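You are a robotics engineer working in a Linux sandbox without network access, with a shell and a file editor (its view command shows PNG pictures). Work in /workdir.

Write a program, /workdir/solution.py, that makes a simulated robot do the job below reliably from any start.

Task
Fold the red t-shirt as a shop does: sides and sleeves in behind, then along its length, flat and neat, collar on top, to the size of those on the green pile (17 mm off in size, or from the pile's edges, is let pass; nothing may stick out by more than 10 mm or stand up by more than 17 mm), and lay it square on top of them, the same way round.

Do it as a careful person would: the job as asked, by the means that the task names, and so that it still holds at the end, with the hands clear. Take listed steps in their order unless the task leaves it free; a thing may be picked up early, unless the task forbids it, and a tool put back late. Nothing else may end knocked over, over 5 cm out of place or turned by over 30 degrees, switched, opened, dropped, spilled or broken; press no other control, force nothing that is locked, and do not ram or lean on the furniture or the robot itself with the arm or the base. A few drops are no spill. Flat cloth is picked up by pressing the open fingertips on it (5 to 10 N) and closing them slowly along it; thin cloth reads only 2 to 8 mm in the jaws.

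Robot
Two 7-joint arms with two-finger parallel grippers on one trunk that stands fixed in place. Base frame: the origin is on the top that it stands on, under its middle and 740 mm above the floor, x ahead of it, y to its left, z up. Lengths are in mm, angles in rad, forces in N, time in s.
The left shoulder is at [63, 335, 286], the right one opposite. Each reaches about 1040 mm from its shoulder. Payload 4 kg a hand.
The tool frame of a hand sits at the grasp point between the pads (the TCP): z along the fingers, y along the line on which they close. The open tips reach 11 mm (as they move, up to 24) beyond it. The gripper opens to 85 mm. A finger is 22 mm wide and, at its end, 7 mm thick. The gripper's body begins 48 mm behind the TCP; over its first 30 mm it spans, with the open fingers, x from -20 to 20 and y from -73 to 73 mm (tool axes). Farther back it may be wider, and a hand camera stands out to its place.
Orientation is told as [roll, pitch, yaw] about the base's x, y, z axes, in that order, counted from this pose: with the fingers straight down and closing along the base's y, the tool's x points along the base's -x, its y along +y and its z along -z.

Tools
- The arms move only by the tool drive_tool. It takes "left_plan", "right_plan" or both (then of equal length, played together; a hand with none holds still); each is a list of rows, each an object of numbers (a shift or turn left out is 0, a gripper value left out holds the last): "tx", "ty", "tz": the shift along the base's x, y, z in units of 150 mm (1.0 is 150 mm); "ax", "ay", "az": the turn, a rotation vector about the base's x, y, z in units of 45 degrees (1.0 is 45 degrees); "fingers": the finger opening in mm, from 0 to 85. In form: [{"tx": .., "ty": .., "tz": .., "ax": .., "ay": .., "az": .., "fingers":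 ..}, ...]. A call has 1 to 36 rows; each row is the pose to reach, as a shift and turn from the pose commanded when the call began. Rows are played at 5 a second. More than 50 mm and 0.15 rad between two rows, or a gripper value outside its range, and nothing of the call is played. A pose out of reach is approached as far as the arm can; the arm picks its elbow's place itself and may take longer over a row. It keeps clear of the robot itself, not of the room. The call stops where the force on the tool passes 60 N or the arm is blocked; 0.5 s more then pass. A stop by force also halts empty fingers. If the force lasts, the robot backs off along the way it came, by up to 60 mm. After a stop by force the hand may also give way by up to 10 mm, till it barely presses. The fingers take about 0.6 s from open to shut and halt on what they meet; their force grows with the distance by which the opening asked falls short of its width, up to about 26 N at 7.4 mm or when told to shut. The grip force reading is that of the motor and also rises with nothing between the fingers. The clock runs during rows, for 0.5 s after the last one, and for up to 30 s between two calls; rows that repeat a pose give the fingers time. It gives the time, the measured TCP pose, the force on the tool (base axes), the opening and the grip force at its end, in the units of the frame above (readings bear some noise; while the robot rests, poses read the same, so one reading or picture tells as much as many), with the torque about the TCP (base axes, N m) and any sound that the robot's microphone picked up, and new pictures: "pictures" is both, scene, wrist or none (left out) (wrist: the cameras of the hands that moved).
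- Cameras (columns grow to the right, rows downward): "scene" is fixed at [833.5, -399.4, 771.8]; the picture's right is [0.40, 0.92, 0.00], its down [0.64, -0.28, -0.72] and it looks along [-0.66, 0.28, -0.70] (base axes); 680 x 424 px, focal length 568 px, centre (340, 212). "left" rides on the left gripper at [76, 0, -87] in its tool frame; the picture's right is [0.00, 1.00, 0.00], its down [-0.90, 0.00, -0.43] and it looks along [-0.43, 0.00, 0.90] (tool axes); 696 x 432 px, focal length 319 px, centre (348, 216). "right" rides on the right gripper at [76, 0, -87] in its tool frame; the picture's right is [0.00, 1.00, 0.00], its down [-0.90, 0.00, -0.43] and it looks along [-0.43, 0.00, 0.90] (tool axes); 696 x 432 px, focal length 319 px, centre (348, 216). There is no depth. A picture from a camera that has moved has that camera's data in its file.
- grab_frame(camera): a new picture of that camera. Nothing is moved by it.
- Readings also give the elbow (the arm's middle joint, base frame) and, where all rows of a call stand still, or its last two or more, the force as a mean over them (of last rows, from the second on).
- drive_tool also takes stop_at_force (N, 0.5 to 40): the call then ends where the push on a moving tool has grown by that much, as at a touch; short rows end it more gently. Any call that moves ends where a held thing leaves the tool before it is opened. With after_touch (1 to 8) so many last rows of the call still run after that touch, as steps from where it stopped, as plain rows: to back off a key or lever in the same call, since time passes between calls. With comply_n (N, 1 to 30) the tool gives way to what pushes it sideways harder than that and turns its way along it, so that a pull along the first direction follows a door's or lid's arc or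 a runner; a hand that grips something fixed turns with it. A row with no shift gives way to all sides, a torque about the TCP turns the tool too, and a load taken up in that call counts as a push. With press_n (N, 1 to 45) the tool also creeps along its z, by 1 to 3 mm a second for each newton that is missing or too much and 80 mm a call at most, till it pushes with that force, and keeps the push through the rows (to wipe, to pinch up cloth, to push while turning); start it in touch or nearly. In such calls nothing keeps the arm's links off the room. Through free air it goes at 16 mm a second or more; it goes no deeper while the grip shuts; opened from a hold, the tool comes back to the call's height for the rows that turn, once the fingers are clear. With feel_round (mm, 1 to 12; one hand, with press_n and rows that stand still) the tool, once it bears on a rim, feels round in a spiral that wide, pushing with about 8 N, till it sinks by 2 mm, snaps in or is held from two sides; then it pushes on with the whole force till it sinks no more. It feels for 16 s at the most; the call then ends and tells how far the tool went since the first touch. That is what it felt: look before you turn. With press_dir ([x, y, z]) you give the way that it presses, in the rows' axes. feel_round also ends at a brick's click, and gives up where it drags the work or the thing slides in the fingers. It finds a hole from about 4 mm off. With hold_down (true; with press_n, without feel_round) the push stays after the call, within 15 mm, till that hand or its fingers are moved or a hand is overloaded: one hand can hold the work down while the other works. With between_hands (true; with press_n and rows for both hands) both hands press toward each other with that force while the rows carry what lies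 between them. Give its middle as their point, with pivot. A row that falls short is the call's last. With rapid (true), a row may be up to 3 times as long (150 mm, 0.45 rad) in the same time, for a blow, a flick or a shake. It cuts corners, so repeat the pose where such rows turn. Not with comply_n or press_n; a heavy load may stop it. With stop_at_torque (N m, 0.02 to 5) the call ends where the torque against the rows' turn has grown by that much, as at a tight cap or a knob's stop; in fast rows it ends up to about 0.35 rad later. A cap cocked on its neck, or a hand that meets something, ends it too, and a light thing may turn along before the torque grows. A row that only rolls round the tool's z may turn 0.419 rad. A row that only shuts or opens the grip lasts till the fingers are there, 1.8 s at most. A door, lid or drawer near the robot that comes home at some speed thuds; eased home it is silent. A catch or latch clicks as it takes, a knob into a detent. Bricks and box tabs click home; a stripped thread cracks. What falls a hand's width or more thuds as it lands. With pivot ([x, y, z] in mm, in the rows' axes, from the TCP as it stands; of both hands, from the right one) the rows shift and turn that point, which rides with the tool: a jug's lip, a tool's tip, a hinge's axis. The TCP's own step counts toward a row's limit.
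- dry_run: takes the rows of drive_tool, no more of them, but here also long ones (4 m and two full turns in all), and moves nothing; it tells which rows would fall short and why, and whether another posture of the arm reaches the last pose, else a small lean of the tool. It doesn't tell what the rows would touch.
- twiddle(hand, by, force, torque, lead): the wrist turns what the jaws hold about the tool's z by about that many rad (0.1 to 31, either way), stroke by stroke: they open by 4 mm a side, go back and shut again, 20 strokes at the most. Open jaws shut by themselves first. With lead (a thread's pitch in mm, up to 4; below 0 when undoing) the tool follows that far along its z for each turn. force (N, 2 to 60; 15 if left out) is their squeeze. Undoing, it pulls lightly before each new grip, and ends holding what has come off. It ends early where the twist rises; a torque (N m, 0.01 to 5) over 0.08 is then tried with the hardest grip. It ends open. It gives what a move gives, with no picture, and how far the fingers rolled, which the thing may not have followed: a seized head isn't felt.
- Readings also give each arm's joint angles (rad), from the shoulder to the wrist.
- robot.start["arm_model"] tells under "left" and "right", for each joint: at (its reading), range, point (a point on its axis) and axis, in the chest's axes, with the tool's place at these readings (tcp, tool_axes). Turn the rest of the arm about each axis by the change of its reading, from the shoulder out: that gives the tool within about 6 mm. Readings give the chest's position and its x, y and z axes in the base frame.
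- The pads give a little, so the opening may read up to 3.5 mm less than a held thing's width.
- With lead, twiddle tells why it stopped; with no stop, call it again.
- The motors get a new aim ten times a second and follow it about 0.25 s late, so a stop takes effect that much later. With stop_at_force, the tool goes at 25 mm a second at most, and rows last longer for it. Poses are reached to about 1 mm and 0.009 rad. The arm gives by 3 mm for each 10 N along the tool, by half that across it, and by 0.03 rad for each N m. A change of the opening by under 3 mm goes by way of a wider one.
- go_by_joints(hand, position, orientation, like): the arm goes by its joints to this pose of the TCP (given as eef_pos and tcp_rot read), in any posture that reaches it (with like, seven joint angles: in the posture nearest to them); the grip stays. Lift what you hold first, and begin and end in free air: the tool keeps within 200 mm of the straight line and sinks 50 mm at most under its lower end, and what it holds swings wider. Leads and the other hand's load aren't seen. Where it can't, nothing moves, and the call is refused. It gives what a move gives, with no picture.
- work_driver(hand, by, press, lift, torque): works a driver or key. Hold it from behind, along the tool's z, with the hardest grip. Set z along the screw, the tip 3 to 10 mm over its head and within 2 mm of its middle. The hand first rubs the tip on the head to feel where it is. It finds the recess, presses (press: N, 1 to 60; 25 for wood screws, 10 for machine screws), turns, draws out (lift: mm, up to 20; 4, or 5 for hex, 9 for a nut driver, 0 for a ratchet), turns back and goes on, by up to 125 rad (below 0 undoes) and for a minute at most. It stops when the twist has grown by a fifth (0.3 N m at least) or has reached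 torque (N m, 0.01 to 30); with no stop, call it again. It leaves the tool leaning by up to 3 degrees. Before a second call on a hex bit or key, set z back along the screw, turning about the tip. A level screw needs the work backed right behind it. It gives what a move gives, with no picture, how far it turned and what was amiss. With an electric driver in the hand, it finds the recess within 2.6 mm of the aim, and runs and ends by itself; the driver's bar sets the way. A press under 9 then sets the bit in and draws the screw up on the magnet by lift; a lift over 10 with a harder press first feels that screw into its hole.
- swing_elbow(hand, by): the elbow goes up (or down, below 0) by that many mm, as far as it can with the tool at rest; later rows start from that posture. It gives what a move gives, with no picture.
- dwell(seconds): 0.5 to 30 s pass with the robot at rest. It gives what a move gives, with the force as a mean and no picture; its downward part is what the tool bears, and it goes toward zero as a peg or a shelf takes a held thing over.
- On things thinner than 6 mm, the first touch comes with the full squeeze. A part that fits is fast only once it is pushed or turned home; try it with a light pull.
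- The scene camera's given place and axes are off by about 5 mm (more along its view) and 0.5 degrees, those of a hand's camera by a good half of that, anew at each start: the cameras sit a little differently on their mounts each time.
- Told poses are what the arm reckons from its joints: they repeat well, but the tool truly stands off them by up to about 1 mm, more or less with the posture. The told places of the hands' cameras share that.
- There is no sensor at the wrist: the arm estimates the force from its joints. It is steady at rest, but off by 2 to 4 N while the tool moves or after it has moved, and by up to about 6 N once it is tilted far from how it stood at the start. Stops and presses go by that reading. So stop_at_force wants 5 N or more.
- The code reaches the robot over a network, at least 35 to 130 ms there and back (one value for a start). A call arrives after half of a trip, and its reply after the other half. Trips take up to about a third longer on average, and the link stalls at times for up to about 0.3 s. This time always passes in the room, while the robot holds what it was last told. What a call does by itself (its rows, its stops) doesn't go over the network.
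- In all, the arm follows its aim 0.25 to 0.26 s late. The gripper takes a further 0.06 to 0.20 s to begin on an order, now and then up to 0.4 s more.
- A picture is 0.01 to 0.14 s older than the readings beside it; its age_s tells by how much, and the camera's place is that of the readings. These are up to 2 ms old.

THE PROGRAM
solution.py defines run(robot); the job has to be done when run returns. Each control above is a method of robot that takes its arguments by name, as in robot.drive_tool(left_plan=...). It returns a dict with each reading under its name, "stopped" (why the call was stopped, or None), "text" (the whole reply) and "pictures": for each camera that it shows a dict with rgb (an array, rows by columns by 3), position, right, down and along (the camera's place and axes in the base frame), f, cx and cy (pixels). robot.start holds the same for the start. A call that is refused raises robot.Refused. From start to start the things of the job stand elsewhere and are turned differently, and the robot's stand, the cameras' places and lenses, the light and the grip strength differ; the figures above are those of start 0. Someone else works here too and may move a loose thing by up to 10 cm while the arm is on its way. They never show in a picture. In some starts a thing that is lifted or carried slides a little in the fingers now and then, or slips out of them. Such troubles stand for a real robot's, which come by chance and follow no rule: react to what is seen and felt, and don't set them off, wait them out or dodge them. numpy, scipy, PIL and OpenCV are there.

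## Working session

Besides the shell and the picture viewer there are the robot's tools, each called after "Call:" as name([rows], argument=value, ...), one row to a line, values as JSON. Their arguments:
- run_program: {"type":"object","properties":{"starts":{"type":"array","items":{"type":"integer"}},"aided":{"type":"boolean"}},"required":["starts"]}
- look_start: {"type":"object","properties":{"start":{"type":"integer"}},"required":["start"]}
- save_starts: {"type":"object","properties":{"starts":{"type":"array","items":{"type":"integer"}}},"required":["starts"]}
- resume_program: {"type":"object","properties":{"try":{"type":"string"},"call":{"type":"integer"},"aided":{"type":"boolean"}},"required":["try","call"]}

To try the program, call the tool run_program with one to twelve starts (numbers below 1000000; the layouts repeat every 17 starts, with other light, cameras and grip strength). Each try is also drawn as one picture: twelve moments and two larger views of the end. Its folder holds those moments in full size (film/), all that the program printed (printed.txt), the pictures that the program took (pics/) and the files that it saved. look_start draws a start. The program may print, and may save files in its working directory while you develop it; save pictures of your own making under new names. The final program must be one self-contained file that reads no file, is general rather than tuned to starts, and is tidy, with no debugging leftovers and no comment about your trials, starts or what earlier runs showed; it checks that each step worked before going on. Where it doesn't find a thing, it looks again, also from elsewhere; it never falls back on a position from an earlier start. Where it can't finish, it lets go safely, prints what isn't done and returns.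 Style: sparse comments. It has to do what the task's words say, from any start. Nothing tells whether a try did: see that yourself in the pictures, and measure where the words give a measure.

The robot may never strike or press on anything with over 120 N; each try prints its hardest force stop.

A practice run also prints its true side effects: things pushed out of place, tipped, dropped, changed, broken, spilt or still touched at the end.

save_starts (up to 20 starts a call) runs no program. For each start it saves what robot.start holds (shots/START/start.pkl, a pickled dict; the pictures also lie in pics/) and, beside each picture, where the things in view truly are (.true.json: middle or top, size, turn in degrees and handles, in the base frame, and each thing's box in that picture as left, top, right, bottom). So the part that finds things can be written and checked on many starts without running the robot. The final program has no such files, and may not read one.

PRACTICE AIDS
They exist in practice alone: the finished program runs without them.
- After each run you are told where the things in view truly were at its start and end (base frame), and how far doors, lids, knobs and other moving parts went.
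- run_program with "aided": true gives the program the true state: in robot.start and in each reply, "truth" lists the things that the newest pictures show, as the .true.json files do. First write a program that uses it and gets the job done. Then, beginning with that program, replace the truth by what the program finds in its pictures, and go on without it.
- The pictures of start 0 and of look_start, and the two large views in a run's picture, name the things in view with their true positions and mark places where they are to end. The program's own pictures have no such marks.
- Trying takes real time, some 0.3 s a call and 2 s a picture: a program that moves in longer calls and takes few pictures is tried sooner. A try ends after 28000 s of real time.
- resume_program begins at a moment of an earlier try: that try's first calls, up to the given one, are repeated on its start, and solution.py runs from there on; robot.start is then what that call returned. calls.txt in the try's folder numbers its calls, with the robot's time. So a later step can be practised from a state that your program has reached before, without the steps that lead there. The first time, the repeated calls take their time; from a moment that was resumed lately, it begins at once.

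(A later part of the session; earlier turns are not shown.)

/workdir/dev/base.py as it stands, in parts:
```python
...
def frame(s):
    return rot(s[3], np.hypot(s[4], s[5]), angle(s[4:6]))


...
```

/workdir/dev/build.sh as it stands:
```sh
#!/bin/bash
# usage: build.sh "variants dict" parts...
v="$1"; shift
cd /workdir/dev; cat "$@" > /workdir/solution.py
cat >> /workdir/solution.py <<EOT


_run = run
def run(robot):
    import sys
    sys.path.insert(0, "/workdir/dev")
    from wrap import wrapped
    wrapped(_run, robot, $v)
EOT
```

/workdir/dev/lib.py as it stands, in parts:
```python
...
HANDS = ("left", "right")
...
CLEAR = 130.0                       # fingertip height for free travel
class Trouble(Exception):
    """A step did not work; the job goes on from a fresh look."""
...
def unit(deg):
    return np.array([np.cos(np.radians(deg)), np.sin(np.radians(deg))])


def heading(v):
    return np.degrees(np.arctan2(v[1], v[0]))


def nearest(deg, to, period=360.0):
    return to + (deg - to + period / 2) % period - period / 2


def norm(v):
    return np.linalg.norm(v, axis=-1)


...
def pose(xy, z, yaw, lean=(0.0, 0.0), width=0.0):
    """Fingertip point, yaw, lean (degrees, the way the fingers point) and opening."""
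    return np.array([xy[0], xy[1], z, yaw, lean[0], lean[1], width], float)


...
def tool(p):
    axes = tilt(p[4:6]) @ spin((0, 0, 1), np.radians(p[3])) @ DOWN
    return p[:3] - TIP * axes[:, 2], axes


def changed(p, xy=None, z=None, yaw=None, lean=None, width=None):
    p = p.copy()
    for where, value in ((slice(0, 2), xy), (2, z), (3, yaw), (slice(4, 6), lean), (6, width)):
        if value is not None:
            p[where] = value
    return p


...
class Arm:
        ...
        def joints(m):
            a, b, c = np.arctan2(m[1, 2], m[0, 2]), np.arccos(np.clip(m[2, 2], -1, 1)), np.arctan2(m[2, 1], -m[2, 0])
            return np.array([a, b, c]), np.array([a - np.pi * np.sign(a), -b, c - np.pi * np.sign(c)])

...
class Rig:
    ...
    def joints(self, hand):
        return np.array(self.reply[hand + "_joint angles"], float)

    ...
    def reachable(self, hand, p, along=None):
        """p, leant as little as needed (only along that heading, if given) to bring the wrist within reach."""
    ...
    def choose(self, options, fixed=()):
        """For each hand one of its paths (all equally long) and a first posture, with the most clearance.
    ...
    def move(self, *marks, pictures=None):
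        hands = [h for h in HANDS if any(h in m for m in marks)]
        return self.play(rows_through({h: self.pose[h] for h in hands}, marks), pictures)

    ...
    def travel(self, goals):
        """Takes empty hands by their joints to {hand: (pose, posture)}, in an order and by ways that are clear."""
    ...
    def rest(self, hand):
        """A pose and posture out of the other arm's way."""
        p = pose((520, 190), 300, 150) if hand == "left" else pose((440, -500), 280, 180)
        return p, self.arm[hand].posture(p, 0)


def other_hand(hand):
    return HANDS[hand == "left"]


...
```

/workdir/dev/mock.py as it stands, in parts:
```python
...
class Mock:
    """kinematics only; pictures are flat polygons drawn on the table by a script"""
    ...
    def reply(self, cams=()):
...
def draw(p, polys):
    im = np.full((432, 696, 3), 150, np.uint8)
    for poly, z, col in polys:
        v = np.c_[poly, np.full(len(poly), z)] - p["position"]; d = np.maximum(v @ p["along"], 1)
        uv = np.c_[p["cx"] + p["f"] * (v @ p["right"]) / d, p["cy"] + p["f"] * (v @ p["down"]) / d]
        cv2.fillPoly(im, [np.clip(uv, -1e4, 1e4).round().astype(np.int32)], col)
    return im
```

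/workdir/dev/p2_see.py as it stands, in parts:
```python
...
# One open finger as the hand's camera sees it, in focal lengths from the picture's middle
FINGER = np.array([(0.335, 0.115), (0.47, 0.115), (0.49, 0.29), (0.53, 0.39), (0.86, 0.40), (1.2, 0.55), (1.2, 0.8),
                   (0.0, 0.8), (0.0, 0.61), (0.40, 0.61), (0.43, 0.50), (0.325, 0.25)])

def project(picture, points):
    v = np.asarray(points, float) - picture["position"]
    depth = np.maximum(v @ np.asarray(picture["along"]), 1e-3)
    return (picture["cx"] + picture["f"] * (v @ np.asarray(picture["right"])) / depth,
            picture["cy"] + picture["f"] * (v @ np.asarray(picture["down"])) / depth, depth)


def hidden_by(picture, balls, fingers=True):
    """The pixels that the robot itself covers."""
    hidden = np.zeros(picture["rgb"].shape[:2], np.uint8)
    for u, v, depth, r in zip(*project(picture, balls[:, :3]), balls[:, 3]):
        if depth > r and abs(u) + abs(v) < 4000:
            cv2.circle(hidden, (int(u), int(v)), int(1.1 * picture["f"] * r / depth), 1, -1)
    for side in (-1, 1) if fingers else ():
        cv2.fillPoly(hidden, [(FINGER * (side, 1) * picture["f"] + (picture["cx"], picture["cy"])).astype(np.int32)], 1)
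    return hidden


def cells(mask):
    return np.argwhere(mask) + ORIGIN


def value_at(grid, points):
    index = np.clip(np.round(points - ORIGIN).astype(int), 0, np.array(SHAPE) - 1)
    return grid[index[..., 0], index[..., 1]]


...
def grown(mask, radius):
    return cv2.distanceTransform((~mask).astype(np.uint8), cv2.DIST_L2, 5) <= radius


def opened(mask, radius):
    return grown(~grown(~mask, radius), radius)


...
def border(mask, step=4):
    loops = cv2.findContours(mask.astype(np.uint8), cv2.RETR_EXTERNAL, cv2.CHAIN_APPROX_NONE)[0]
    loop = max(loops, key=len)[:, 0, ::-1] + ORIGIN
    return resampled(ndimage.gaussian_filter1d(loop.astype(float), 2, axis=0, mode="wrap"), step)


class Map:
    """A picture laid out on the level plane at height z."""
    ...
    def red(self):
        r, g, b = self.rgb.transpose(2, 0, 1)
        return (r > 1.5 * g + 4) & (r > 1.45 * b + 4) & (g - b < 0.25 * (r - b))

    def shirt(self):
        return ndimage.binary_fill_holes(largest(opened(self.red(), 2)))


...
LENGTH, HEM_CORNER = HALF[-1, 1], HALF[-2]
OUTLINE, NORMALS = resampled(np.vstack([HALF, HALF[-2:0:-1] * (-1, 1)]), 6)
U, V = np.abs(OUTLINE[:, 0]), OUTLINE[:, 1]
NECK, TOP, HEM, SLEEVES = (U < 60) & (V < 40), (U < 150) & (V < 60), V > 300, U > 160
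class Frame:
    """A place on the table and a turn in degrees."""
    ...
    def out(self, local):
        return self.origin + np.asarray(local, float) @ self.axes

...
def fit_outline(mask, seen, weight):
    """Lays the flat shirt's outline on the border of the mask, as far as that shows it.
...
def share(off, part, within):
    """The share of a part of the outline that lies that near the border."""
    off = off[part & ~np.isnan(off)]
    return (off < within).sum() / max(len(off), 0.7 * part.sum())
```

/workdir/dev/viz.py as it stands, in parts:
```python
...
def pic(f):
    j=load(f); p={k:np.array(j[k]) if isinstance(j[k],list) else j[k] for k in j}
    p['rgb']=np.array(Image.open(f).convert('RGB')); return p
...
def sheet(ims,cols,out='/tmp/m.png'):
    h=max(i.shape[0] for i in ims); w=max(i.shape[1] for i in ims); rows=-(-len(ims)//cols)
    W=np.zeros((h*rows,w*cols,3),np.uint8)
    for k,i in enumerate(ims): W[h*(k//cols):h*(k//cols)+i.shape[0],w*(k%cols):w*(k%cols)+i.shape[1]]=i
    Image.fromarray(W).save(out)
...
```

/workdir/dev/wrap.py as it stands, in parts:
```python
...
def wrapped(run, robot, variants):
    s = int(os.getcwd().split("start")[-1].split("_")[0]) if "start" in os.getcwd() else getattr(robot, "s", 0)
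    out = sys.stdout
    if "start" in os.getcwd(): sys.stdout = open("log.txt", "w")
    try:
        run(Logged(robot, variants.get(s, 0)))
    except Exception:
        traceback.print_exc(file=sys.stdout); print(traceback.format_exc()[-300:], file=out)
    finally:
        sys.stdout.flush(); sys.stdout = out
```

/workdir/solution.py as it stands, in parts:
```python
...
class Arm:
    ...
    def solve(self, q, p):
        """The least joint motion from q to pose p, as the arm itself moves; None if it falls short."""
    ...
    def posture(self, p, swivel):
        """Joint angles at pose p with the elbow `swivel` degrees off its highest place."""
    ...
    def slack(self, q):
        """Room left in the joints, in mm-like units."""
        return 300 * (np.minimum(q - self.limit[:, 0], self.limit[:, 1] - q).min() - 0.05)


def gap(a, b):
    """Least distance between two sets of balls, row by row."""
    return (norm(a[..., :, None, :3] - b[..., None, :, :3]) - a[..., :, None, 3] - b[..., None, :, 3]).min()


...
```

View /tmp/m.png

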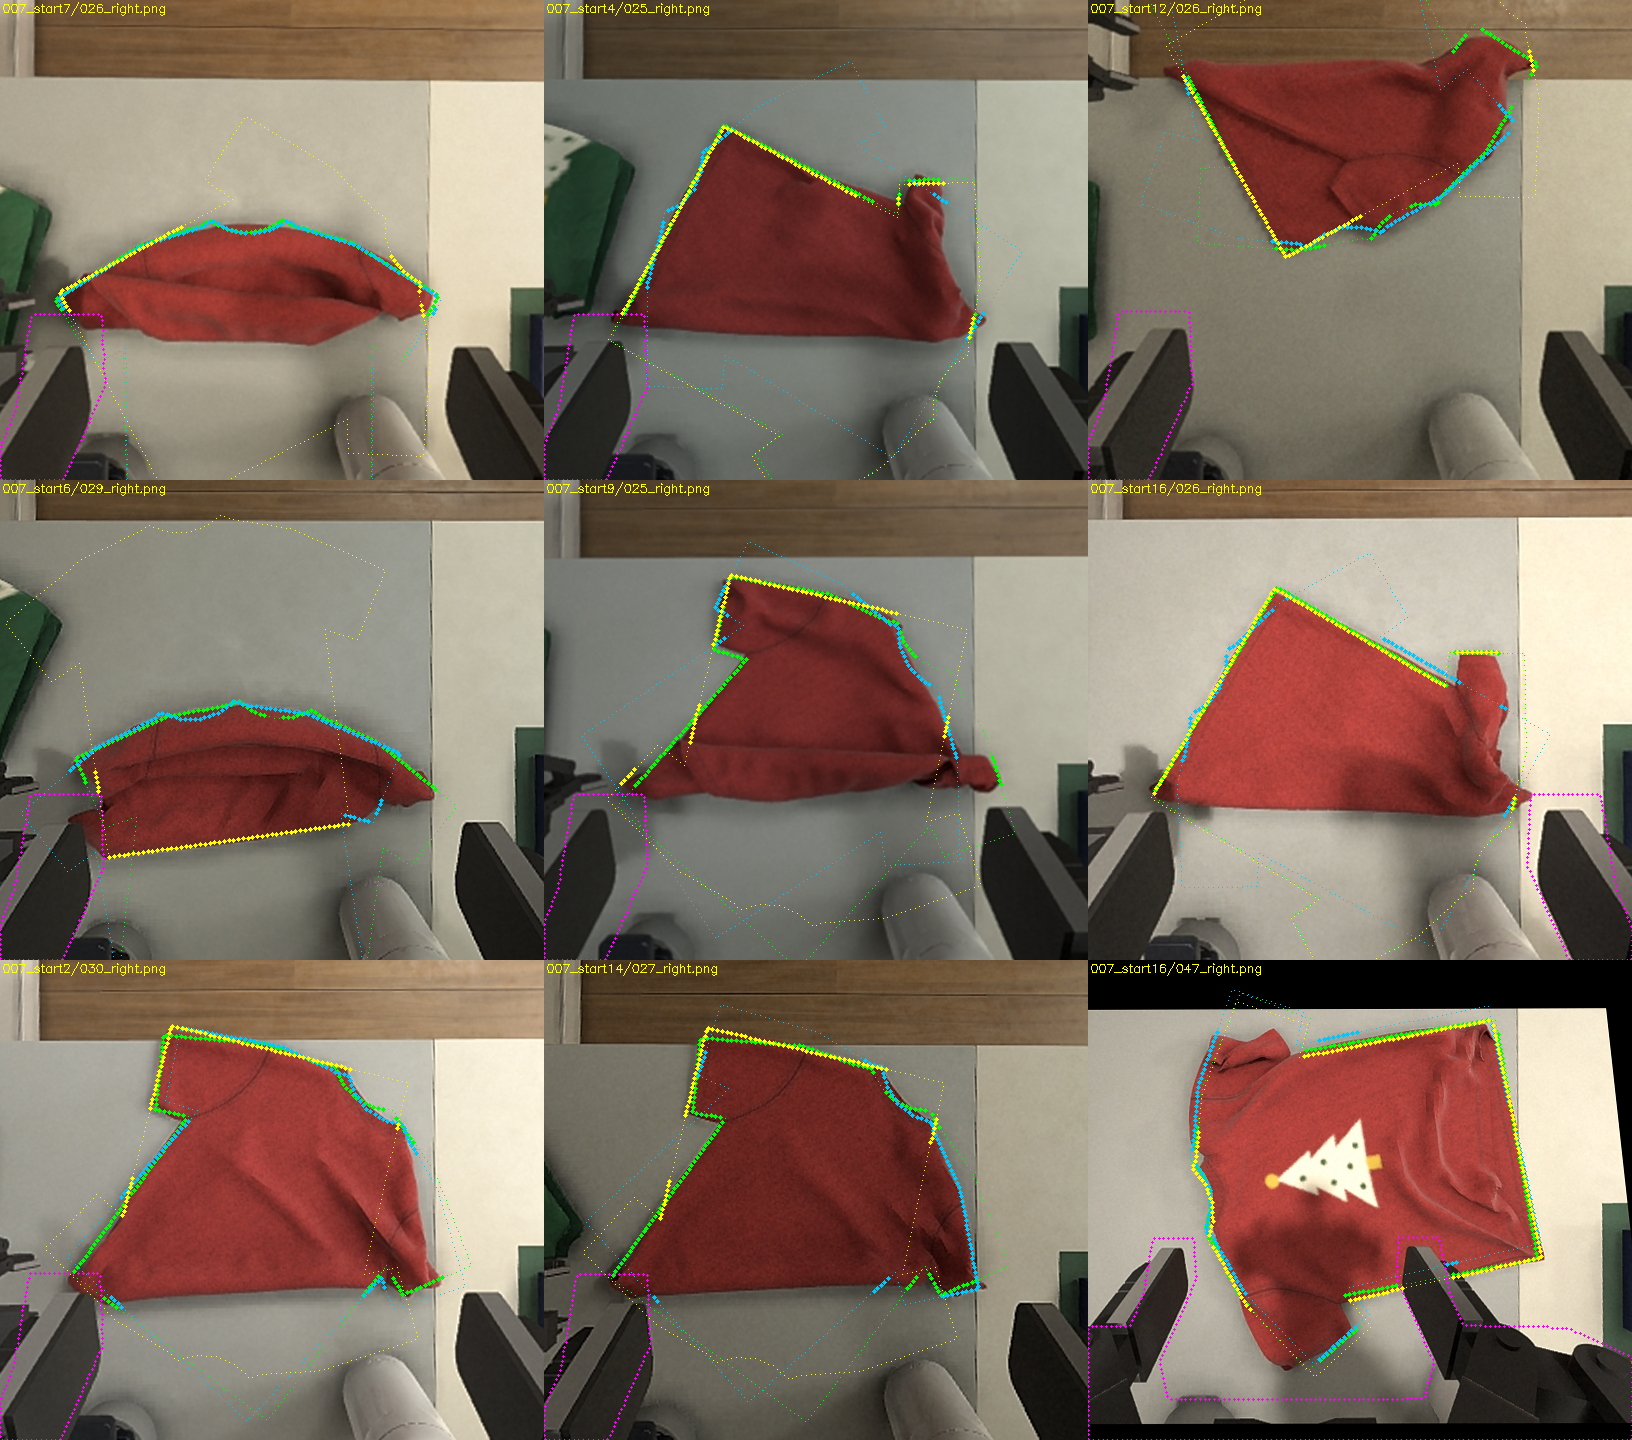

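```bash
cd /workdir/dev; cat >> p2_see.py <<'E'


def tip_of(mask, score):
    """The point of the mask that scores highest, and the way it points."""
    points = cells(mask)
    tip = points[np.argmax(score(points))]
    way = tip - points[norm(points - tip) < 45].mean(0)
    return tip.astype(float), way / max(norm(way), 1e-6)


class Shirt:
    """What one look shows of the red shirt."""

    def __init__(self, view):
        self.view, self.mask = view, view.shirt()
        self.area = self.mask.sum() / FLAT_AREA
        self.face_up = (self.mask & view.white()).sum() > 400

    def fit(self, weight):
        return fit_outline(self.mask, self.view.seen, weight)

    def on_border(self, point):
        points = border(self.mask, 2)[0]
        return points[norm(points - point).argmin()]

    def corner(self, near, way):
        return tip_of(self.mask, lambda p: p @ way - 1e3 * (norm(p - near) > 40))[0]


def drift(mask, view, spot, reach=22, size=50):
    """How far the cloth round a spot lies in a near view from where the mask has it; None if it is not there."""
    grid = np.stack(np.meshgrid(*[np.arange(-size - reach, size + reach + 1)] * 2, indexing="ij"), -1) + spot
    inner = grid[reach:-reach, reach:-reach]
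    now, seen = (value_at(m, inner).astype(np.float32) for m in (view.red() | view.white() & grown(mask, 3), view.seen))
    if seen.mean() < 0.15:
        return np.zeros(2)
    wrong = cv2.matchTemplate(value_at(mask, grid).astype(np.float32), now, cv2.TM_SQDIFF, mask=seen) / seen.sum()
    shifts = reach - np.stack(np.indices(wrong.shape), -1)
    best = np.unravel_index((wrong + 0.0015 * norm(shifts)).argmin(), wrong.shape)
    return shifts[best].astype(float) if wrong[best] < 0.13 and np.abs(shifts[best]).max() < reach else None
E
python3 - <<'E'
s=open('/workdir/dev/p2_see.py').read()
s=s.replace('''    def shirt(self):
        return ndimage''','''    def green(self):
        r, g, b = self.rgb.transpose(2, 0, 1)
        return (g > 1.3 * r + 3) & (g > 1.08 * b + 2)

    def white(self):
        return self.rgb.min(2) > 0.6 * self.rgb.max(2) + 10

    def shirt(self):
        return ndimage''')
s=s.replace('''U, V = np.abs''','''FLAT_AREA = cv2.contourArea(OUTLINE.astype(np.float32))
U, V = np.abs''')
open('/workdir/dev/p2_see.py','w').write(s)
E
cat > p3_hands.py <<'E'


# ---------------------------------------------------------------- handling cloth

class Hands(Rig):
    """Looks, pinches, carries and lets go."""

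    def approach(self, options, fixed=(), view_of=None):
        """Chooses among the paths and takes the free hands to their beginning; an idle hand stays or gets out of the way."""
        clear, paths, goals = self.plan(options, fixed, view_of)
        print("approach clear %.0f" % clear, {h: g[1] for h, g in goals.items()})
        if clear < -12:
            raise Trouble("out of reach")
        self.travel(goals)
        return paths

    def plan(self, options, fixed=(), view_of=None):
        n = len(next(iter(options.values()))[0])
        idle = [h for h in HANDS if h not in options]
        trial = dict(options, **{h: [[self.pose[h]] * n] for h in idle})
        clear, chosen = self.choose(trial, list(fixed) + idle)
        if idle and idle[0] not in fixed:
            balls = self.arm[idle[0]].balls(self.joints(idle[0]))
            if clear < 25 or view_of is not None and (norm(balls[:, :2] - view_of) - balls[:, 3] < 330 - 0.3 * balls[:, 2]).any():
                trial[idle.pop()] = [[self.rest(other_hand(*options))[0]] * n]
                clear, chosen = self.choose(trial, fixed)
        if chosen is None:
            return -1e9, None, {}
        paths = {h: trial[h][chosen[h][0]] for h in trial}
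        return clear, {h: paths[h] for h in options}, {h: (paths[h][0], chosen[h][1]) for h in paths if h not in fixed and h not in idle}

    def seen_by(self, hand, z):
        picture = self.reply["pictures"][hand]
        balls = [self.arm[h].balls(self.joints(h))[:4 if h == hand else None] for h in HANDS]
        return Map(picture, z, hidden_by(picture, np.vstack(balls + [self.trunk]), self.pose[hand][6]))

    def look(self, hand, xy, z, yaws=(180,), plane=4.0, fixed=()):
        """A view straight down from a camera about 120 mm over fingertips at this place."""
        paths = [[self.reachable(hand, pose(xy, z, yaw, -20 * unit(yaw), 85))] for yaw in yaws]
        self.approach({hand: paths}, fixed, np.asarray(xy) + (70, 0))
        self.move({hand: changed(self.pose[hand], width=85), "rows": 1 if self.width(hand) > 80 else 5}, pictures="wrist")
        return self.seen_by(hand, plane)

    def hover(self, paths, mask):
        """Comes down over the pinches (each path's second pose) and tells how far off the cloth lies there."""
        over = {h: changed(p[1], z=p[1][2] + 55) for h, p in paths.items()}
        self.move(over, over, pictures="wrist")
        offs = {h: drift(mask, self.seen_by(h, p[1][2] + 4), p[1][:2]) for h, p in paths.items()}
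        print("drift", offs)
        if any(off is None for off in offs.values()):
            raise Trouble("the shirt is no longer where it was seen")
        return offs

    def pinch(self, spots, press=1.0):
        self.move({h: changed(p, z=p[2] + 10) for h, p in spots.items()}, {h: changed(p, z=p[2] - press) for h, p in spots.items()})
        self.move({**{h: changed(p, z=p[2] - press + 2, width=0) for h, p in spots.items()}, "rows": 5},
                  {**{h: changed(p, z=p[2] - press + 3, width=0) for h, p in spots.items()}, "rows": 2})
        self.check_hold(spots)

    def take(self, paths, mask):
        offs = self.hover(paths, mask)
        self.pinch({h: changed(p[1], xy=p[1][:2] + offs[h]) for h, p in paths.items()})
        return offs

    def check_hold(self, hands):
        for hand in hands:
            if self.width(hand) < 0.8:
                raise Trouble("no cloth in the %s hand" % hand)

    def carry(self, paths, first, last=None, pictures=None):
        self.move(*({h: changed(p, width=0) for h, p in zip(paths, poses)} for poses in list(zip(*paths.values()))[first:last]), pictures=pictures)
        self.check_hold(paths)

    def release(self, hands, width=36):
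        at = {h: self.pose[h] for h in hands}
        back = {h: changed(p, xy=p[:2] - 40 * tool(p)[1][:2, 2], z=p[2] + 45, width=width) for h, p in at.items()}
        self.move({**{h: changed(p, z=p[2] + 1, width=width) for h, p in at.items()}, "rows": 2},
                  {**{h: changed(p, z=p[2] + 2, width=width) for h, p in at.items()}, "rows": 2}, back,
                  {h: self.reachable(h, changed(p, z=max(CLEAR, p[2]), width=85)) for h, p in back.items()})

    def let_go(self):
        """Lowers whatever the hands still hold and opens them."""
        shut = [h for h in HANDS if self.pose[h][6] < 20 or self.pose[h][2] < CLEAR - 15]
        held = {h: self.reachable(h, changed(self.pose[h], z=75)) for h in shut if 0.8 < self.width(h) < 25 and self.pose[h][2] > 90}
        for step in (lambda: held and self.move(held), lambda: shut and self.release(shut)):
            try:
                step()
            except Trouble as trouble:
                print(trouble)


def yaws_for(closing):
    """The hand's yaws at which the fingers close along this heading."""
    first = nearest(closing + 90, 180, 180)
    return first, first - 180, first + 180
E
cat > p4_spread.py <<'E'


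# ---------------------------------------------------------------- spreading

SIDE = {"left": -1, "right": 1}         # which side of the outline each hand takes, face down
FLAT = Frame((250, -22), 195)           # where the shirt is spread
TURNING_PLACE = np.array([345.0, -190.0])


class Spreader(Hands):
    def survey(self):
        for xy in ((240, -190), (330, -330), (330, -20)):
            shirt = Shirt(self.look("right", xy, 510))
            if shirt.area > 0.08:
                return shirt
        raise Trouble("the red shirt is not in sight")

    def laying(self, grips, span, hang, end, way, across):
        """Paths that lift the cloth at two grips (place, closing heading, opening), turn it until the left hand
        stands toward `across`, and draw it out on the table toward `way` until the hands' middle is at `end`."""
        line = grips["left"][0] - grips["right"][0]
        middle, angle = grips["right"][0] + line / 2, nearest(heading(line), 90)
        stations = [(middle + t * (TURNING_PLACE - middle), z * (hang + 30), angle + s * (across - angle), 0)
                    for t, z, s in ((0.1, 0.15, 0), (0.6, 0.6, 0.1), (1, 1, 0.3), (1, 1, 0.55), (1, 1, 0.8), (1, 1, 1))]
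        stations += [(end - back * unit(way), z, across, 25) for back, z in
                     ((hang + 45, hang + 12), (hang - 25, hang - 35), (0.6 * hang, 0.57 * hang), (0.3 * hang, 0.27 * hang), (30, 22), (0, 12))]
        options = {}
        for hand, (spot, closing, width) in grips.items():
            options[hand] = []
            for yaw in yaws_for(closing):
                path = [self.reachable(hand, pose(spot, z, yaw, width=width), yaw) for z in (CLEAR, 0)]
                for centre, z, a, lean in stations:
                    place = centre - SIDE[hand] * span / 2 * unit(a)
                    path.append(self.reachable(hand, pose(place, z, yaw + a - angle, -lean * unit(way))))
                options[hand].append(path)
        return options

    def lay(self, choices, mask):
        """Lifts and lays the shirt by the first of the choices that the arms can do."""
        clears = [self.plan(options)[0] for options in choices]
        print("choices", clears)
        paths = self.approach(choices[int(np.argmax(np.minimum(clears, 3)))])
        self.take(paths, mask)
        self.carry(paths, 2, 9, pictures="scene")
        self.carry(paths, 9)
        self.release(HANDS)

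    def by_shoulders(self, shirt, frame):
        u, inside, width = self.var.get("u", 125), self.var.get("inside", 8), self.var.get("w", 40)
        spots = {s: shirt.on_border(frame.out((s * u, 28))) + inside * frame.axes[1] for s in (-1, 1)}
        span = min(max(norm(spots[1] - spots[-1]), 2 * u - 15), 2 * u + 5) + self.var.get("span", 0)
        choices = []
        for flip in (-1, 1) if shirt.face_up else (1, -1):
            grips = {h: (spots[flip * SIDE[h]], frame.turn + self.var.get("closing", 90), width) for h in HANDS}
            choices.append(self.laying(grips, span, LENGTH - 35, FLAT.out((0, 25)), FLAT.turn - 90, FLAT.turn - 180))
        self.lay(choices, shirt.mask)

    def by_hem(self, shirt, frame):
        spots = {s: shirt.corner(frame.out(HEM_CORNER * (s, 1)), (s, 1) @ frame.axes) - (10 * s, 16) @ frame.axes for s in (-1, 1)}
        choices = []
        for flip in (-1, 1) if shirt.face_up else (1, -1):
            grips = {h: (spots[flip * SIDE[h]], frame.turn, 40) for h in HANDS}
            choices.append(self.laying(grips, norm(spots[1] - spots[-1]) + 5, LENGTH - 5, FLAT.out((0, LENGTH + 10)), FLAT.turn + 90, FLAT.turn - 180))
        self.lay(choices, shirt.mask)

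    def by_far_ends(self, shirt, attempt):
        """Hangs the heap from a tip and draws it out in a line, then spreads it between that tip and the line's far end."""
        mask = opened(shirt.mask, 5)
        middle = cells(mask).mean(0)
        tip, way = tip_of(mask, lambda p: norm(p - middle) + 0.6 * min(attempt, 1) * (p - middle) @ unit(140 * attempt))
        spot, paths = tip - 18 * way, []
        for yaw in yaws_for(heading(way) + 90):
            end = nearest(90, yaw + nearest(-90 - heading(way), 0), 180)
            for end in (end, end - 180):
                paths.append([self.reachable("right", pose(spot, z, yaw, width=44), yaw) for z in (CLEAR, 0)] +
                             [self.reachable("right", p) for p in (pose(spot + (40, 0), 140, yaw), pose((340, -45), 490, end, (0, 20)),
                                                                  pose((345, -70), 400, end, (0, 20)), pose((400, -490), 35, end, (0, 15)))])
        paths = self.approach({"right": paths})
        self.take(paths, shirt.mask)
        self.carry(paths, 2)
        held = self.pose["right"]
        mask = self.look("left", (390, -90), 280, yaws=(180, 90), fixed=["right"]).shirt()
        if mask.sum() < 2000:
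            raise Trouble("the line of cloth is not in sight")
        tip, way = tip_of(mask, lambda p: norm(p - held[:2]))
        spot = tip - 18 * way
        span = norm(np.r_[spot, 0] - held[:3]) + 5

        def spread(hand, yaw):
            return [self.reachable(hand, pose((x, -200 - SIDE[hand] * span / 2), z, yaw, (0, 20 * SIDE[hand])))
                    for x, z in ((400, 300), (475, 370), (465, 290), (215, 45))]

        left = [[pose(spot, CLEAR, yaw, width=44), pose(spot, 0, yaw, width=44), pose(spot, 60, yaw)] + spread("left", nearest(90, yaw, 180))
                for yaw in (nearest(heading(way), 90, 180), nearest(heading(way), 270, 180))]
        paths = self.approach({"left": left, "right": [[held, held, changed(held, z=70)] + spread("right", held[3])]}, ["right"])
        self.take({"left": paths["left"]}, mask)
        self.carry(paths, 2)
        self.release(HANDS)

    def spread_step(self, shirt, attempt):
        """One step toward a flat shirt, by the best part of it that shows."""
        whole, off = shirt.fit(np.ones(len(U)))
        top, top_off = shirt.fit(0.1 + TOP + NECK)
        hem, hem_off = shirt.fit(0.1 + HEM)
        agree = abs(nearest(top.turn - whole.turn, 0)) < 20
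        print("area %.2f all %.2f neck %.2f top %.2f hem %.2f/%.2f agree %d up %d" % (shirt.area, share(off, U > -1, 10), share(top_off, NECK, 7), share(top_off, TOP, 12),
              share(hem_off, HEM, 12), share(hem_off, V > 400, 10), agree, shirt.face_up), whole.origin, whole.turn % 360)
        if agree and shirt.area > 0.32 and (share(top_off, TOP, 12) > 0.93 or share(off, U > -1, 10) > 0.48 and share(top_off, TOP, 12) > 0.7):
            self.by_shoulders(shirt, top)
            return "shoulders"
        if shirt.area > 0.42 and share(hem_off, V > 400, 10) > 0.9 and share(hem_off, HEM, 12) > 0.68:
            self.by_hem(shirt, hem)
            return "hem"
        self.by_far_ends(shirt, attempt)
        return "ends"
E
cat > p9_exp.py <<'E'


def run(robot):
    g = Spreader(robot)
    g.var = robot.var
    done, tries = [], 0
    for k in range(7):
        try:
            shirt = g.survey()
            if done.count("shoulders") == 2:
                break
            done.append(g.spread_step(shirt, done.count("ends") + tries))
            print("== did", done)
        except Trouble as t:
            print("== trouble", t)
            tries += 1
            g.let_go()
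    g.look("right", (270, -190), 300)
E
python3 - <<'E'
s=open('/workdir/dev/p2_see.py').read()
s=s.replace('''def hidden_by(picture, balls, fingers=True):''','''def hidden_by(picture, balls, width):''')
s=s.replace('''    for side in (-1, 1) if fingers else ():
        cv2.fillPoly(hidden, [(FINGER * (side, 1) * picture["f"]''','''    finger = np.maximum(FINGER - (0.0044 * (85 - width), 0.0008 * (85 - width)), 0)
    for side in (-1, 1):
        cv2.fillPoly(hidden, [(finger * (side, 1) * picture["f"]''')
open('/workdir/dev/p2_see.py','w').write(s)
s=open('/workdir/dev/wrap.py').read()
s=s.replace('variants.get(s, 0)','variants.get(s, {})')
open('/workdir/dev/wrap.py','w').write(s)
E
cat p1_motion.py p2_see.py > lib.py
python3 - <<'E'
import sys; sys.path.insert(0,'/workdir/dev')
from viz import *; from lib import *
ims=[]
for f,w in (('007_start16/pics/032_left.png',36),('007_start16/pics/032_right.png',36),('007_start2/pics/008_right.png',44),('007_start12/pics/017_left.png',44),('007_start9/pics/003_right.png',85),('007_start6/pics/015_left.png',85)):
    p=pic('/workdir/runs/'+f); h=hidden_by(p,np.zeros((0,4)),w); im=p['rgb'].copy()
    cv2.drawContours(im,cv2.findContours(h,0,1)[0],-1,(255,0,255),1); ims.append(cv2.resize(im,None,fx=.7,fy=.7)); print(p['f'])
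sheet(ims,3)
E
```

```text
318.8
318.8
318.8
318.8
318.8
318.8
```

View /tmp/m.png

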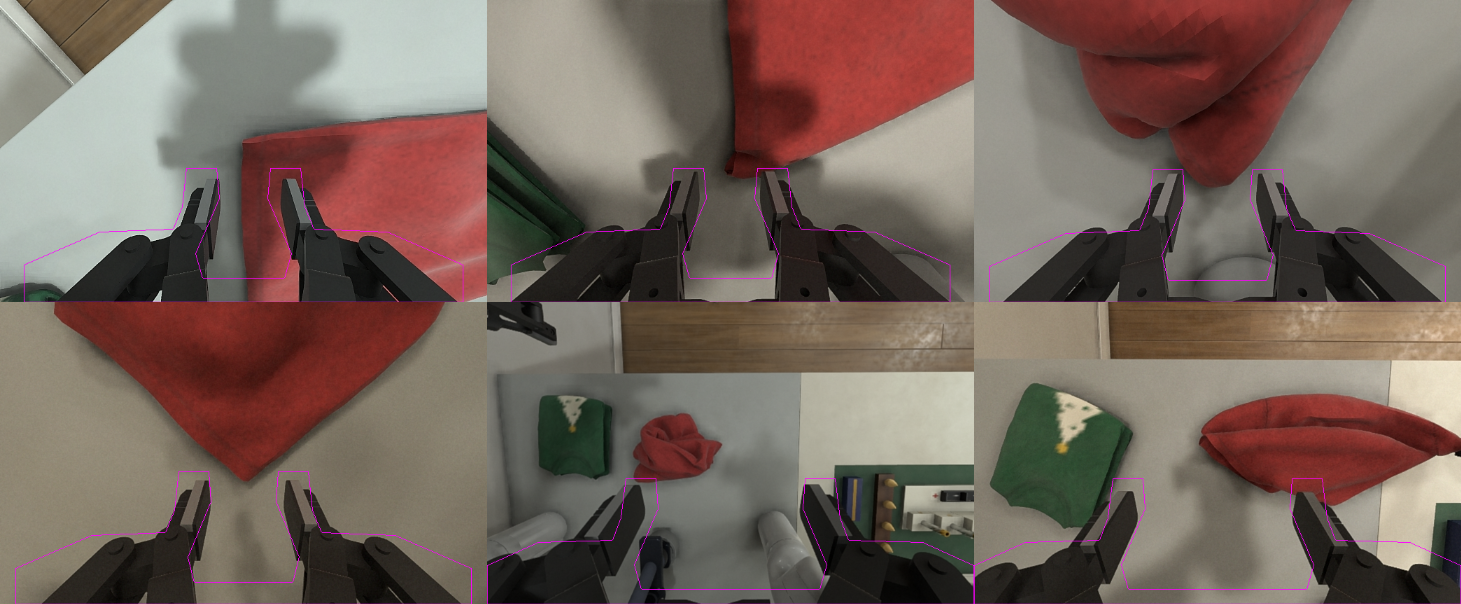

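```bash
cd /workdir/dev; python3 - <<'E'
s=open('p2_see.py').read()
a=s.index('FINGER = '); b=s.index('def project')
s=s[:a]+'''FINGER = np.array([(0.30, 0.11), (0.50, 0.11), (0.52, 0.28), (0.56, 0.37), (0.86, 0.38), (1.5, 0.55), (1.5, 0.8),
                   (0.0, 0.8), (0.0, 0.59), (0.36, 0.59), (0.39, 0.50), (0.29, 0.25)])


'''+s[b:]
open('p2_see.py','w').write(s)
E
cat p1_motion.py p2_see.py > lib.py
cat > t1.py <<'E'
from mock import *
import solution, lib, viz
def poly(f):
    p=viz.pic('/workdir/runs/'+f); m=lib.Map(p,4,lib.hidden_by(p,np.zeros((0,4)),85)); return lib.border(m.shirt())[0]
RED=(180,50,50)
F=lib.Frame((250,-22),195)
tree=F.out(np.array([(0,90),(50,220),(-50,220)]))
states={'A':[[(poly('007_start4/pics/025_right.png'),3,RED)],[(F.out(lib.OUTLINE),3,RED),(tree,3,(230,230,220))]],
 'B':[[(poly('007_start2/pics/030_right.png'),3,RED)]],'C':[[(poly('007_start7/pics/026_right.png'),3,RED)]]}[sys.argv[2]]
def scene(m,p):
    th=[t for t in m.truth if t['name'].startswith('red')][0]
    k=m.opens//2
    if k>len(states): return draw(p,[(F.out(lib.OUTLINE),3,RED)])
    if k>=1: return draw(p,states[k-1])
    if m.w['right']==0: return draw(p,[(np.array([[400,-490],[330,-200],[370,-90],[430,-200]]),3,RED)])
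    return draw(p,[(np.array(th['corners'])[:,:2],3,RED)])
solution.run(Mock(int(sys.argv[1]),scene))
E
./build.sh "{}" p1_motion.py p2_see.py p3_hands.py p4_spread.py p9_exp.py; for v in A B C; do echo "--- $v"; python3 t1.py 7 $v 2>&1 | grep -vE "^#|^      T|^drift" | cut -c1-150 | head -40; done
```

```text
--- A
approach clear 52 {'right': array([ 1.1, -0.3,  0. ,  1.4,  0.3,  1.9, -1. ])}
area 0.20 all 0.24 neck 0.76 top 0.72 hem 0.87/0.86 agree 0 up 0 [426.9 215.4] 133.67870908524964
approach clear 32 {'right': array([ 1.4,  0.2,  0. ,  2.2, -0. ,  0.7, -1.6])}
approach clear 54 {'left': array([ 0.7,  0.4,  0. ,  1.5, -0.3,  1.1,  0.9])}
approach clear -37 {'left': array([1. , 0.7, 0. , 1.4, 0. , 1.1, 0.5])}
== trouble out of reach
approach clear 52 {'right': array([ 1.1, -0.3,  0. ,  1.4,  0.3,  1.9, -1. ]), 'left': array([ 0.3,  0.4,  0. ,  1.3, -0. ,  1.5,  0.2])}
area 0.20 all 0.24 neck 0.76 top 0.72 hem 0.87/0.86 agree 0 up 0 [426.9 215.4] 133.67870908524964
approach clear 32 {'right': array([ 1.3,  0.2,  0. ,  2.2, -0. ,  0.7, -1.7])}
approach clear 55 {'left': array([ 1.1,  0.4,  0. ,  1.4,  0.3,  1.2, -1.2])}
approach clear -36 {'left': array([1. , 0.7, 0. , 1.4, 0. , 1.1, 0.6])}
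== trouble out of reach
approach clear 52 {'right': array([ 1.1, -0.3,  0. ,  1.4,  0.3,  1.9, -1. ]), 'left': array([ 0.3,  0.4,  0. ,  1.3, -0. ,  1.5,  0.2])}
area 0.57 all 0.39 neck 0.81 top 0.74 hem 0.77/0.91 agree 0 up 0 [ 120.8 -372.2] 332.1858475905018
choices [-1000000000.0, -1000000000.0]
approach clear -1000000000 {}
== trouble out of reach
approach clear 52 {'right': array([ 1.1, -0.3,  0. ,  1.4,  0.3,  1.9, -1. ])}
area 0.57 all 0.39 neck 0.81 top 0.74 hem 0.77/0.91 agree 0 up 0 [ 120.8 -372.2] 332.1858475905018
choices [-1000000000.0, -1000000000.0]
approach clear -1000000000 {}
== trouble out of reach
approach clear 52 {'right': array([ 1.1, -0.3,  0. ,  1.4,  0.3,  1.9, -1. ])}
area 0.57 all 0.39 neck 0.81 top 0.74 hem 0.77/0.91 agree 0 up 0 [ 120.8 -372.2] 332.1858475905018
choices [-1000000000.0, -1000000000.0]
approach clear -1000000000 {}
== trouble out of reach
approach clear 52 {'right': array([ 1.1, -0.3,  0. ,  1.4,  0.3,  1.9, -1. ])}
area 0.57 all 0.39 neck 0.81 top 0.74 hem 0.77/0.91 agree 0 up 0 [ 120.8 -372.2] 332.1858475905018
choices [-1000000000.0, -1000000000.0]
approach clear -1000000000 {}
== trouble out of reach
approach clear 52 {'right': array([ 1.1, -0.3,  0. ,  1.4,  0.3,  1.9, -1. ])}
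area 0.57 all 0.39 neck 0.81 top 0.74 hem 0.77/0.91 agree 0 up 0 [ 120.8 -372.2] 332.1858475905018
choices [-1000000000.0, -1000000000.0]
approach clear -1000000000 {}
== trouble out of reach
approach clear 77 {'right': array([ 1. , -0.3,  0. ,  2.1,  0.3,  1.2, -1.1])}
--- B
approach clear 52 {'right': array([ 1.1, -0.3,  0. ,  1.4,  0.3,  1.9, -1. ])}
area 0.20 all 0.24 neck 0.76 top 0.72 hem 0.87/0.86 agree 0 up 0 [426.9 215.4] 133.67870908524964
approach clear 32 {'right': array([ 1.4,  0.2,  0. ,  2.2, -0. ,  0.7, -1.6])}
approach clear 54 {'left': array([ 0.7,  0.4,  0. ,  1.5, -0.3,  1.1,  0.9])}
approach clear -37 {'left': array([1. , 0.7, 0. , 1.4, 0. , 1.1, 0.5])}
== trouble out of reach
approach clear 52 {'right': array([ 1.1, -0.3,  0. ,  1.4,  0.3,  1.9, -1. ]), 'left': array([ 0.3,  0.4,  0. ,  1.3, -0. ,  1.5,  0.2])}
area 0.20 all 0.24 neck 0.76 top 0.72 hem 0.87/0.86 agree 0 up 0 [426.9 215.4] 133.67870908524964
approach clear 32 {'right': array([ 1.3,  0.2,  0. ,  2.2, -0. ,  0.7, -1.7])}
approach clear 55 {'left': array([ 1.1,  0.4,  0. ,  1.4,  0.3,  1.2, -1.2])}
approach clear -36 {'left': array([1. , 0.7, 0. , 1.4, 0. , 1.1, 0.6])}
== trouble out of reach
approach clear 52 {'right': array([ 1.1, -0.3,  0. ,  1.4,  0.3,  1.9, -1. ]), 'left': array([ 0.3,  0.4,  0. ,  1.3, -0. ,  1.5,  0.2])}
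area 0.77 all 0.55 neck 1.00 top 0.81 hem 0.72/0.75 agree 1 up 0 [ 439.4 -314.6] 53.28131062226069
choices [np.float64(-71.27395755768208), np.float64(18.015276822714846)]
approach clear 18 {'left': array([ 0.8,  1.1, -0. ,  0.6, -0.2,  1.4, -1.6]), 'right': array([ 0.9,  0.2,  1.2,  2.3, -0.3,  0.8,  1.4])}
== did ['shoulders']
approach clear 52 {'right': array([ 1.1, -0.3,  0. ,  1.4,  0.3,  1.9, -1. ]), 'left': array([ 0.3,  0.4,  0. ,  1.3, -0. ,  1.5,  0.2])}
area 1.01 all 1.00 neck 1.00 top 1.00 hem 1.00/1.00 agree 1 up 0 [249.1 -22.8] 194.97705430289338
choices [np.float64(17.4069996714952), np.float64(9.960997215068033)]
approach clear 17 {'left': array([ 0.8,  0.6,  0. ,  1.6,  0. ,  1. , -1.1]), 'right': array([ 1.3,  0.1,  0. ,  2.3, -0. ,  0.7, -1. ])}
== did ['shoulders', 'shoulders']
approach clear 52 {'right': array([ 1.1, -0.3,  0. ,  1.4,  0.3,  1.9, -1. ]), 'left': array([ 0.3,  0.4,  0. ,  1.3, -0. ,  1.5,  0.2])}
approach clear 77 {'right': array([ 1. , -0.3,  0. ,  2.1,  0.3,  1.2, -1.1])}
--- C
approach clear 52 {'right': array([ 1.1, -0.3,  0. ,  1.4,  0.3,  1.9, -1. ])}
area 0.20 all 0.24 neck 0.76 top 0.72 hem 0.87/0.86 agree 0 up 0 [426.9 215.4] 133.67870908524964
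approach clear 32 {'right': array([ 1.4,  0.2,  0. ,  2.2, -0. ,  0.7, -1.6])}
approach clear 54 {'left': array([ 0.7,  0.4,  0. ,  1.5, -0.3,  1.1,  0.9])}
approach clear -37 {'left': array([1. , 0.7, 0. , 1.4, 0. , 1.1, 0.5])}
== trouble out of reach
approach clear 52 {'right': array([ 1.1, -0.3,  0. ,  1.4,  0.3,  1.9, -1. ]), 'left': array([ 0.3,  0.4,  0. ,  1.3, -0. ,  1.5,  0.2])}
area 0.20 all 0.24 neck 0.76 top 0.72 hem 0.87/0.86 agree 0 up 0 [426.9 215.4] 133.67870908524964
approach clear 32 {'right': array([ 1.3,  0.2,  0. ,  2.2, -0. ,  0.7, -1.7])}
approach clear 55 {'left': array([ 1.1,  0.4,  0. ,  1.4,  0.3,  1.2, -1.2])}
approach clear -36 {'left': array([1. , 0.7, 0. , 1.4, 0. , 1.1, 0.6])}
== trouble out of reach
approach clear 52 {'right': array([ 1.1, -0.3,  0. ,  1.4,  0.3,  1.9, -1. ]), 'left': array([ 0.3,  0.4,  0. ,  1.3, -0. ,  1.5,  0.2])}
area 0.37 all 0.46 neck 0.67 top 1.00 hem 0.35/0.26 agree 1 up 0 [ 324.9 -177. ] 89.23823299537612
choices [np.float64(-61.99388936682783), np.float64(-21.21733808481447)]
approach clear -21 {'left': array([ 1. ,  0.5,  0. ,  1.7, -0. ,  0.9,  0.6]), 'right': array([-1.1,  0.7, -1.8,  2.4,  0.8,  1.1,  0.3])}
== trouble out of reach
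approach clear 52 {'right': array([ 1.1, -0.3,  0. ,  1.4,  0.3,  1.9, -1. ])}
area 0.37 all 0.46 neck 0.67 top 1.00 hem 0.35/0.26 agree 1 up 0 [ 324.9 -177. ] 89.23823299537612
choices [np.float64(-61.99388936682783), np.float64(-21.21733808481447)]
approach clear -21 {'left': array([ 1. ,  0.5,  0. ,  1.7, -0. ,  0.9,  0.6]), 'right': array([-1.1,  0.7, -1.8,  2.4,  0.8,  1.1,  0.3])}
== trouble out of reach
approach clear 52 {'right': array([ 1.1, -0.3,  0. ,  1.4,  0.3,  1.9, -1. ])}
area 0.37 all 0.46 neck 0.67 top 1.00 hem 0.35/0.26 agree 1 up 0 [ 324.9 -177. ] 89.23823299537612
choices [np.float64(-61.99388936682783), np.float64(-21.21733808481447)]
approach clear -21 {'left': array([ 1. ,  0.5,  0. ,  1.7, -0. ,  0.9,  0.6]), 'right': array([-1.1,  0.7, -1.8,  2.4,  0.8,  1.1,  0.3])}
== trouble out of reach
approach clear 52 {'right': array([ 1.1, -0.3,  0. ,  1.4,  0.3,  1.9, -1. ])}
area 0.37 all 0.46 neck 0.67 top 1.00 hem 0.35/0.26 agree 1 up 0 [ 324.9 -177. ] 89.23823299537612
choices [np.float64(-61.99388936682783), np.float64(-21.21733808481447)]
approach clear -21 {'left': array([ 1. ,  0.5,  0. ,  1.7, -0. ,  0.9,  0.6]), 'right': array([-1.1,  0.7, -1.8,  2.4,  0.8,  1.1,  0.3])}
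== trouble out of reach
approach clear 52 {'right': array([ 1.1, -0.3,  0. ,  1.4,  0.3,  1.9, -1. ])}
area 0.37 all 0.46 neck 0.67 top 1.00 hem 0.35/0.26 agree 1 up 0 [ 324.9 -177. ] 89.23823299537612
choices [np.float64(-61.99388936682783), np.float64(-21.21733808481447)]
approach clear -21 {'left': array([ 1. ,  0.5,  0. ,  1.7, -0. ,  0.9,  0.6]), 'right': array([-1.1,  0.7, -1.8,  2.4,  0.8,  1.1,  0.3])}
== trouble out of reach
approach clear 77 {'right': array([ 1. , -0.3,  0. ,  2.1,  0.3,  1.2, -1.1])}
```

```bash
cd /workdir/dev; cat > diag.py <<'E'
import numpy as np, sys
def why(g, options, S, fixed=()):
    for hand, paths in options.items():
        for i, path in enumerate(paths):
            rows = path[:1] + [a + (b - a) * t for a, b in zip(path, path[1:]) for t in (1 / 3, 2 / 3, 1)]
            out=[]
            for sw in (0,) if hand in fixed else (0,-36,36):
                arm=g.arm[hand]; q=g.joints(hand) if hand in fixed else arm.posture(rows[0], sw)
                if q is None: out.append('noIK'); continue
                worst=(1e9,'')
                for k,p in enumerate(rows):
                    q=arm.solve(q,p)
                    if q is None: worst=(-999,'short@%.1f'%(k/3)); break
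                    b=arm.balls(q); sl=np.minimum(q-arm.limit[:,0],arm.limit[:,1]-q)
                    for v,n in ((arm.slack(q)+10,'j%d'%(sl.argmin()+1)),(S.gap(b[2:],g.trunk),'trunk'),((S.ROOM_LEFT-b[1:,1]-b[1:,3]).min(),'wall'),((b[:,0]-b[:,3]-S.ROOM_BACK).min(),'back')):
                        if v<worst[0]: worst=(v,'%s@%.1f'%(n,k/3))
                out.append('%.0f %s'%worst)
            print('   ',hand,i,'yaw %.0f>%.0f'%(path[0][3],path[-1][3]),out)
E
cat > t3.py <<'E'
from mock import *
import solution as S, lib, viz, diag
def shirt(f):
    p=viz.pic('/workdir/runs/'+f); return S.Shirt(S.Map(p,4,S.hidden_by(p,np.zeros((0,4)),85)))
class G(S.Spreader):
    var={}
    def lay(self,choices,mask):
        for o in choices:
            c=self.plan(o)[0]; print('  clear %.0f'%c, {h:np.round(p[0][1][:2]).tolist() for h,p in o.items()})
            if c<3 and len(sys.argv)>1: diag.why(self,o,S)
    def by_far_ends(self,*a): print('  ends')
g=G(Mock(7))
for f in '007_start7/pics/026_right.png 007_start4/pics/025_right.png 007_start2/pics/030_right.png 007_start16/pics/047_right.png'.split():
    g.spread_step(shirt(f),0)
print(g.arm['right'].limit.round(2).tolist(), g.arm['right'].upper,g.arm['right'].fore,g.arm['right'].hand)
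E
python3 t3.py v | cut -c1-140
```

```text
area 0.37 all 0.40 neck 0.52 top 1.00 hem 0.33/0.13 agree 1 up 0 [ 325.5 -165.6] 90.82517849542492
  clear -62 {'left': [288.0, -297.0], 'right': [289.0, -46.0]}
    left 0 yaw 270>15 ['36 j6@6.0', '-29 wall@13.0', '12 trunk@3.3']
    left 1 yaw 90>-165 ['-566 j7@7.0', '-517 j7@7.0', '-776 j7@13.0']
    left 2 yaw 450>195 ['-566 j7@7.0', '-517 j7@7.0', '-776 j7@13.0']
    right 0 yaw 270>15 ['-563 j7@13.0', '-280 j6@13.0', '-72 back@13.0']
    right 1 yaw 90>-165 ['-1506 j7@13.0', '-467 j7@13.0', '-72 back@13.0']
    right 2 yaw 450>195 ['-1506 j7@13.0', '-467 j7@13.0', '-72 back@13.0']
  clear 8 {'left': [289.0, -46.0], 'right': [288.0, -297.0]}
area 0.57 all 0.38 neck 0.76 top 0.77 hem 0.95/1.00 agree 0 up 0 [ 120.9 -371.2] 332.22468834985693
  clear -1000000000 {'left': [204.0, 36.0], 'right': [423.0, -96.0]}
    left 0 yaw 242>108 ['-999 short@12.3', '-999 short@12.3', '-999 short@12.3']
    left 1 yaw 62>-72 ['-999 short@12.3', '-999 short@12.3', '-999 short@12.3']
    left 2 yaw 422>288 ['-999 short@12.3', '-999 short@12.3', '-999 short@12.3']
    right 0 yaw 242>108 ['8 back@9.3', '-219 j6@8.0', '-189 j6@8.0']
    right 1 yaw 62>-72 ['-618 j7@8.0', '-219 j6@8.0', '-190 j6@8.0']
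    right 2 yaw 422>288 ['-618 j7@8.0', '-219 j6@8.0', '-190 j6@8.0']
  clear -1000000000 {'left': [423.0, -96.0], 'right': [204.0, 36.0]}
    left 0 yaw 242>288 ['-999 short@12.3', '-999 short@12.3', '-999 short@12.3']
    left 1 yaw 62>108 ['-999 short@12.3', '-999 short@12.3', '-999 short@12.3']
    left 2 yaw 422>468 ['-999 short@12.3', '-999 short@12.3', '-999 short@12.3']
    right 0 yaw 242>288 ['8 j4@10.7', '-203 j3@11.0', '-116 j6@13.0']
    right 1 yaw 62>108 ['-630 j7@13.0', '-203 j3@11.0', '-285 j7@13.0']
    right 2 yaw 422>468 ['-630 j7@13.0', '-203 j3@11.0', '-285 j7@13.0']
area 0.77 all 0.55 neck 1.00 top 0.81 hem 0.72/0.75 agree 1 up 0 [ 441.1 -314.7] 53.283096977910546
  clear -71 {'left': [311.0, -374.0], 'right': [480.0, -211.0]}
    left 0 yaw 228>19 ['48 j6@6.0', '22 j6@6.0', '-20 trunk@3.3']
    left 1 yaw 48>-161 ['-617 j7@13.0', '-518 j7@7.0', '-925 j7@13.0']
    left 2 yaw 408>199 ['-617 j7@13.0', '-518 j7@7.0', '-925 j7@13.0']
    right 0 yaw 228>19 ['-567 j7@13.0', '-270 j6@13.0', '-71 back@13.0']
    right 1 yaw 48>-161 ['-1509 j7@13.0', '-578 j7@13.0', '-71 back@13.0']
    right 2 yaw 408>199 ['-1509 j7@13.0', '-578 j7@13.0', '-71 back@13.0']
  clear 17 {'left': [480.0, -211.0], 'right': [311.0, -374.0]}
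area 0.97 all 0.69 neck 0.76 top 0.96 hem 1.00/0.98 agree 1 up 1 [306.2   3.8] 189.98294538168184
  clear 7 {'left': [193.0, -56.0], 'right': [441.0, 1.0]}
  clear 16 {'left': [441.0, 1.0], 'right': [193.0, -56.0]}
[[-3.05, 3.05], [-2.2, 2.2], [-3.05, 3.05], [0.03, 2.53], [-3.05, 3.05], [-2.04, 2.04], [-3.05, 3.05]] 420.7953237358859 314.3040022458131 3
```

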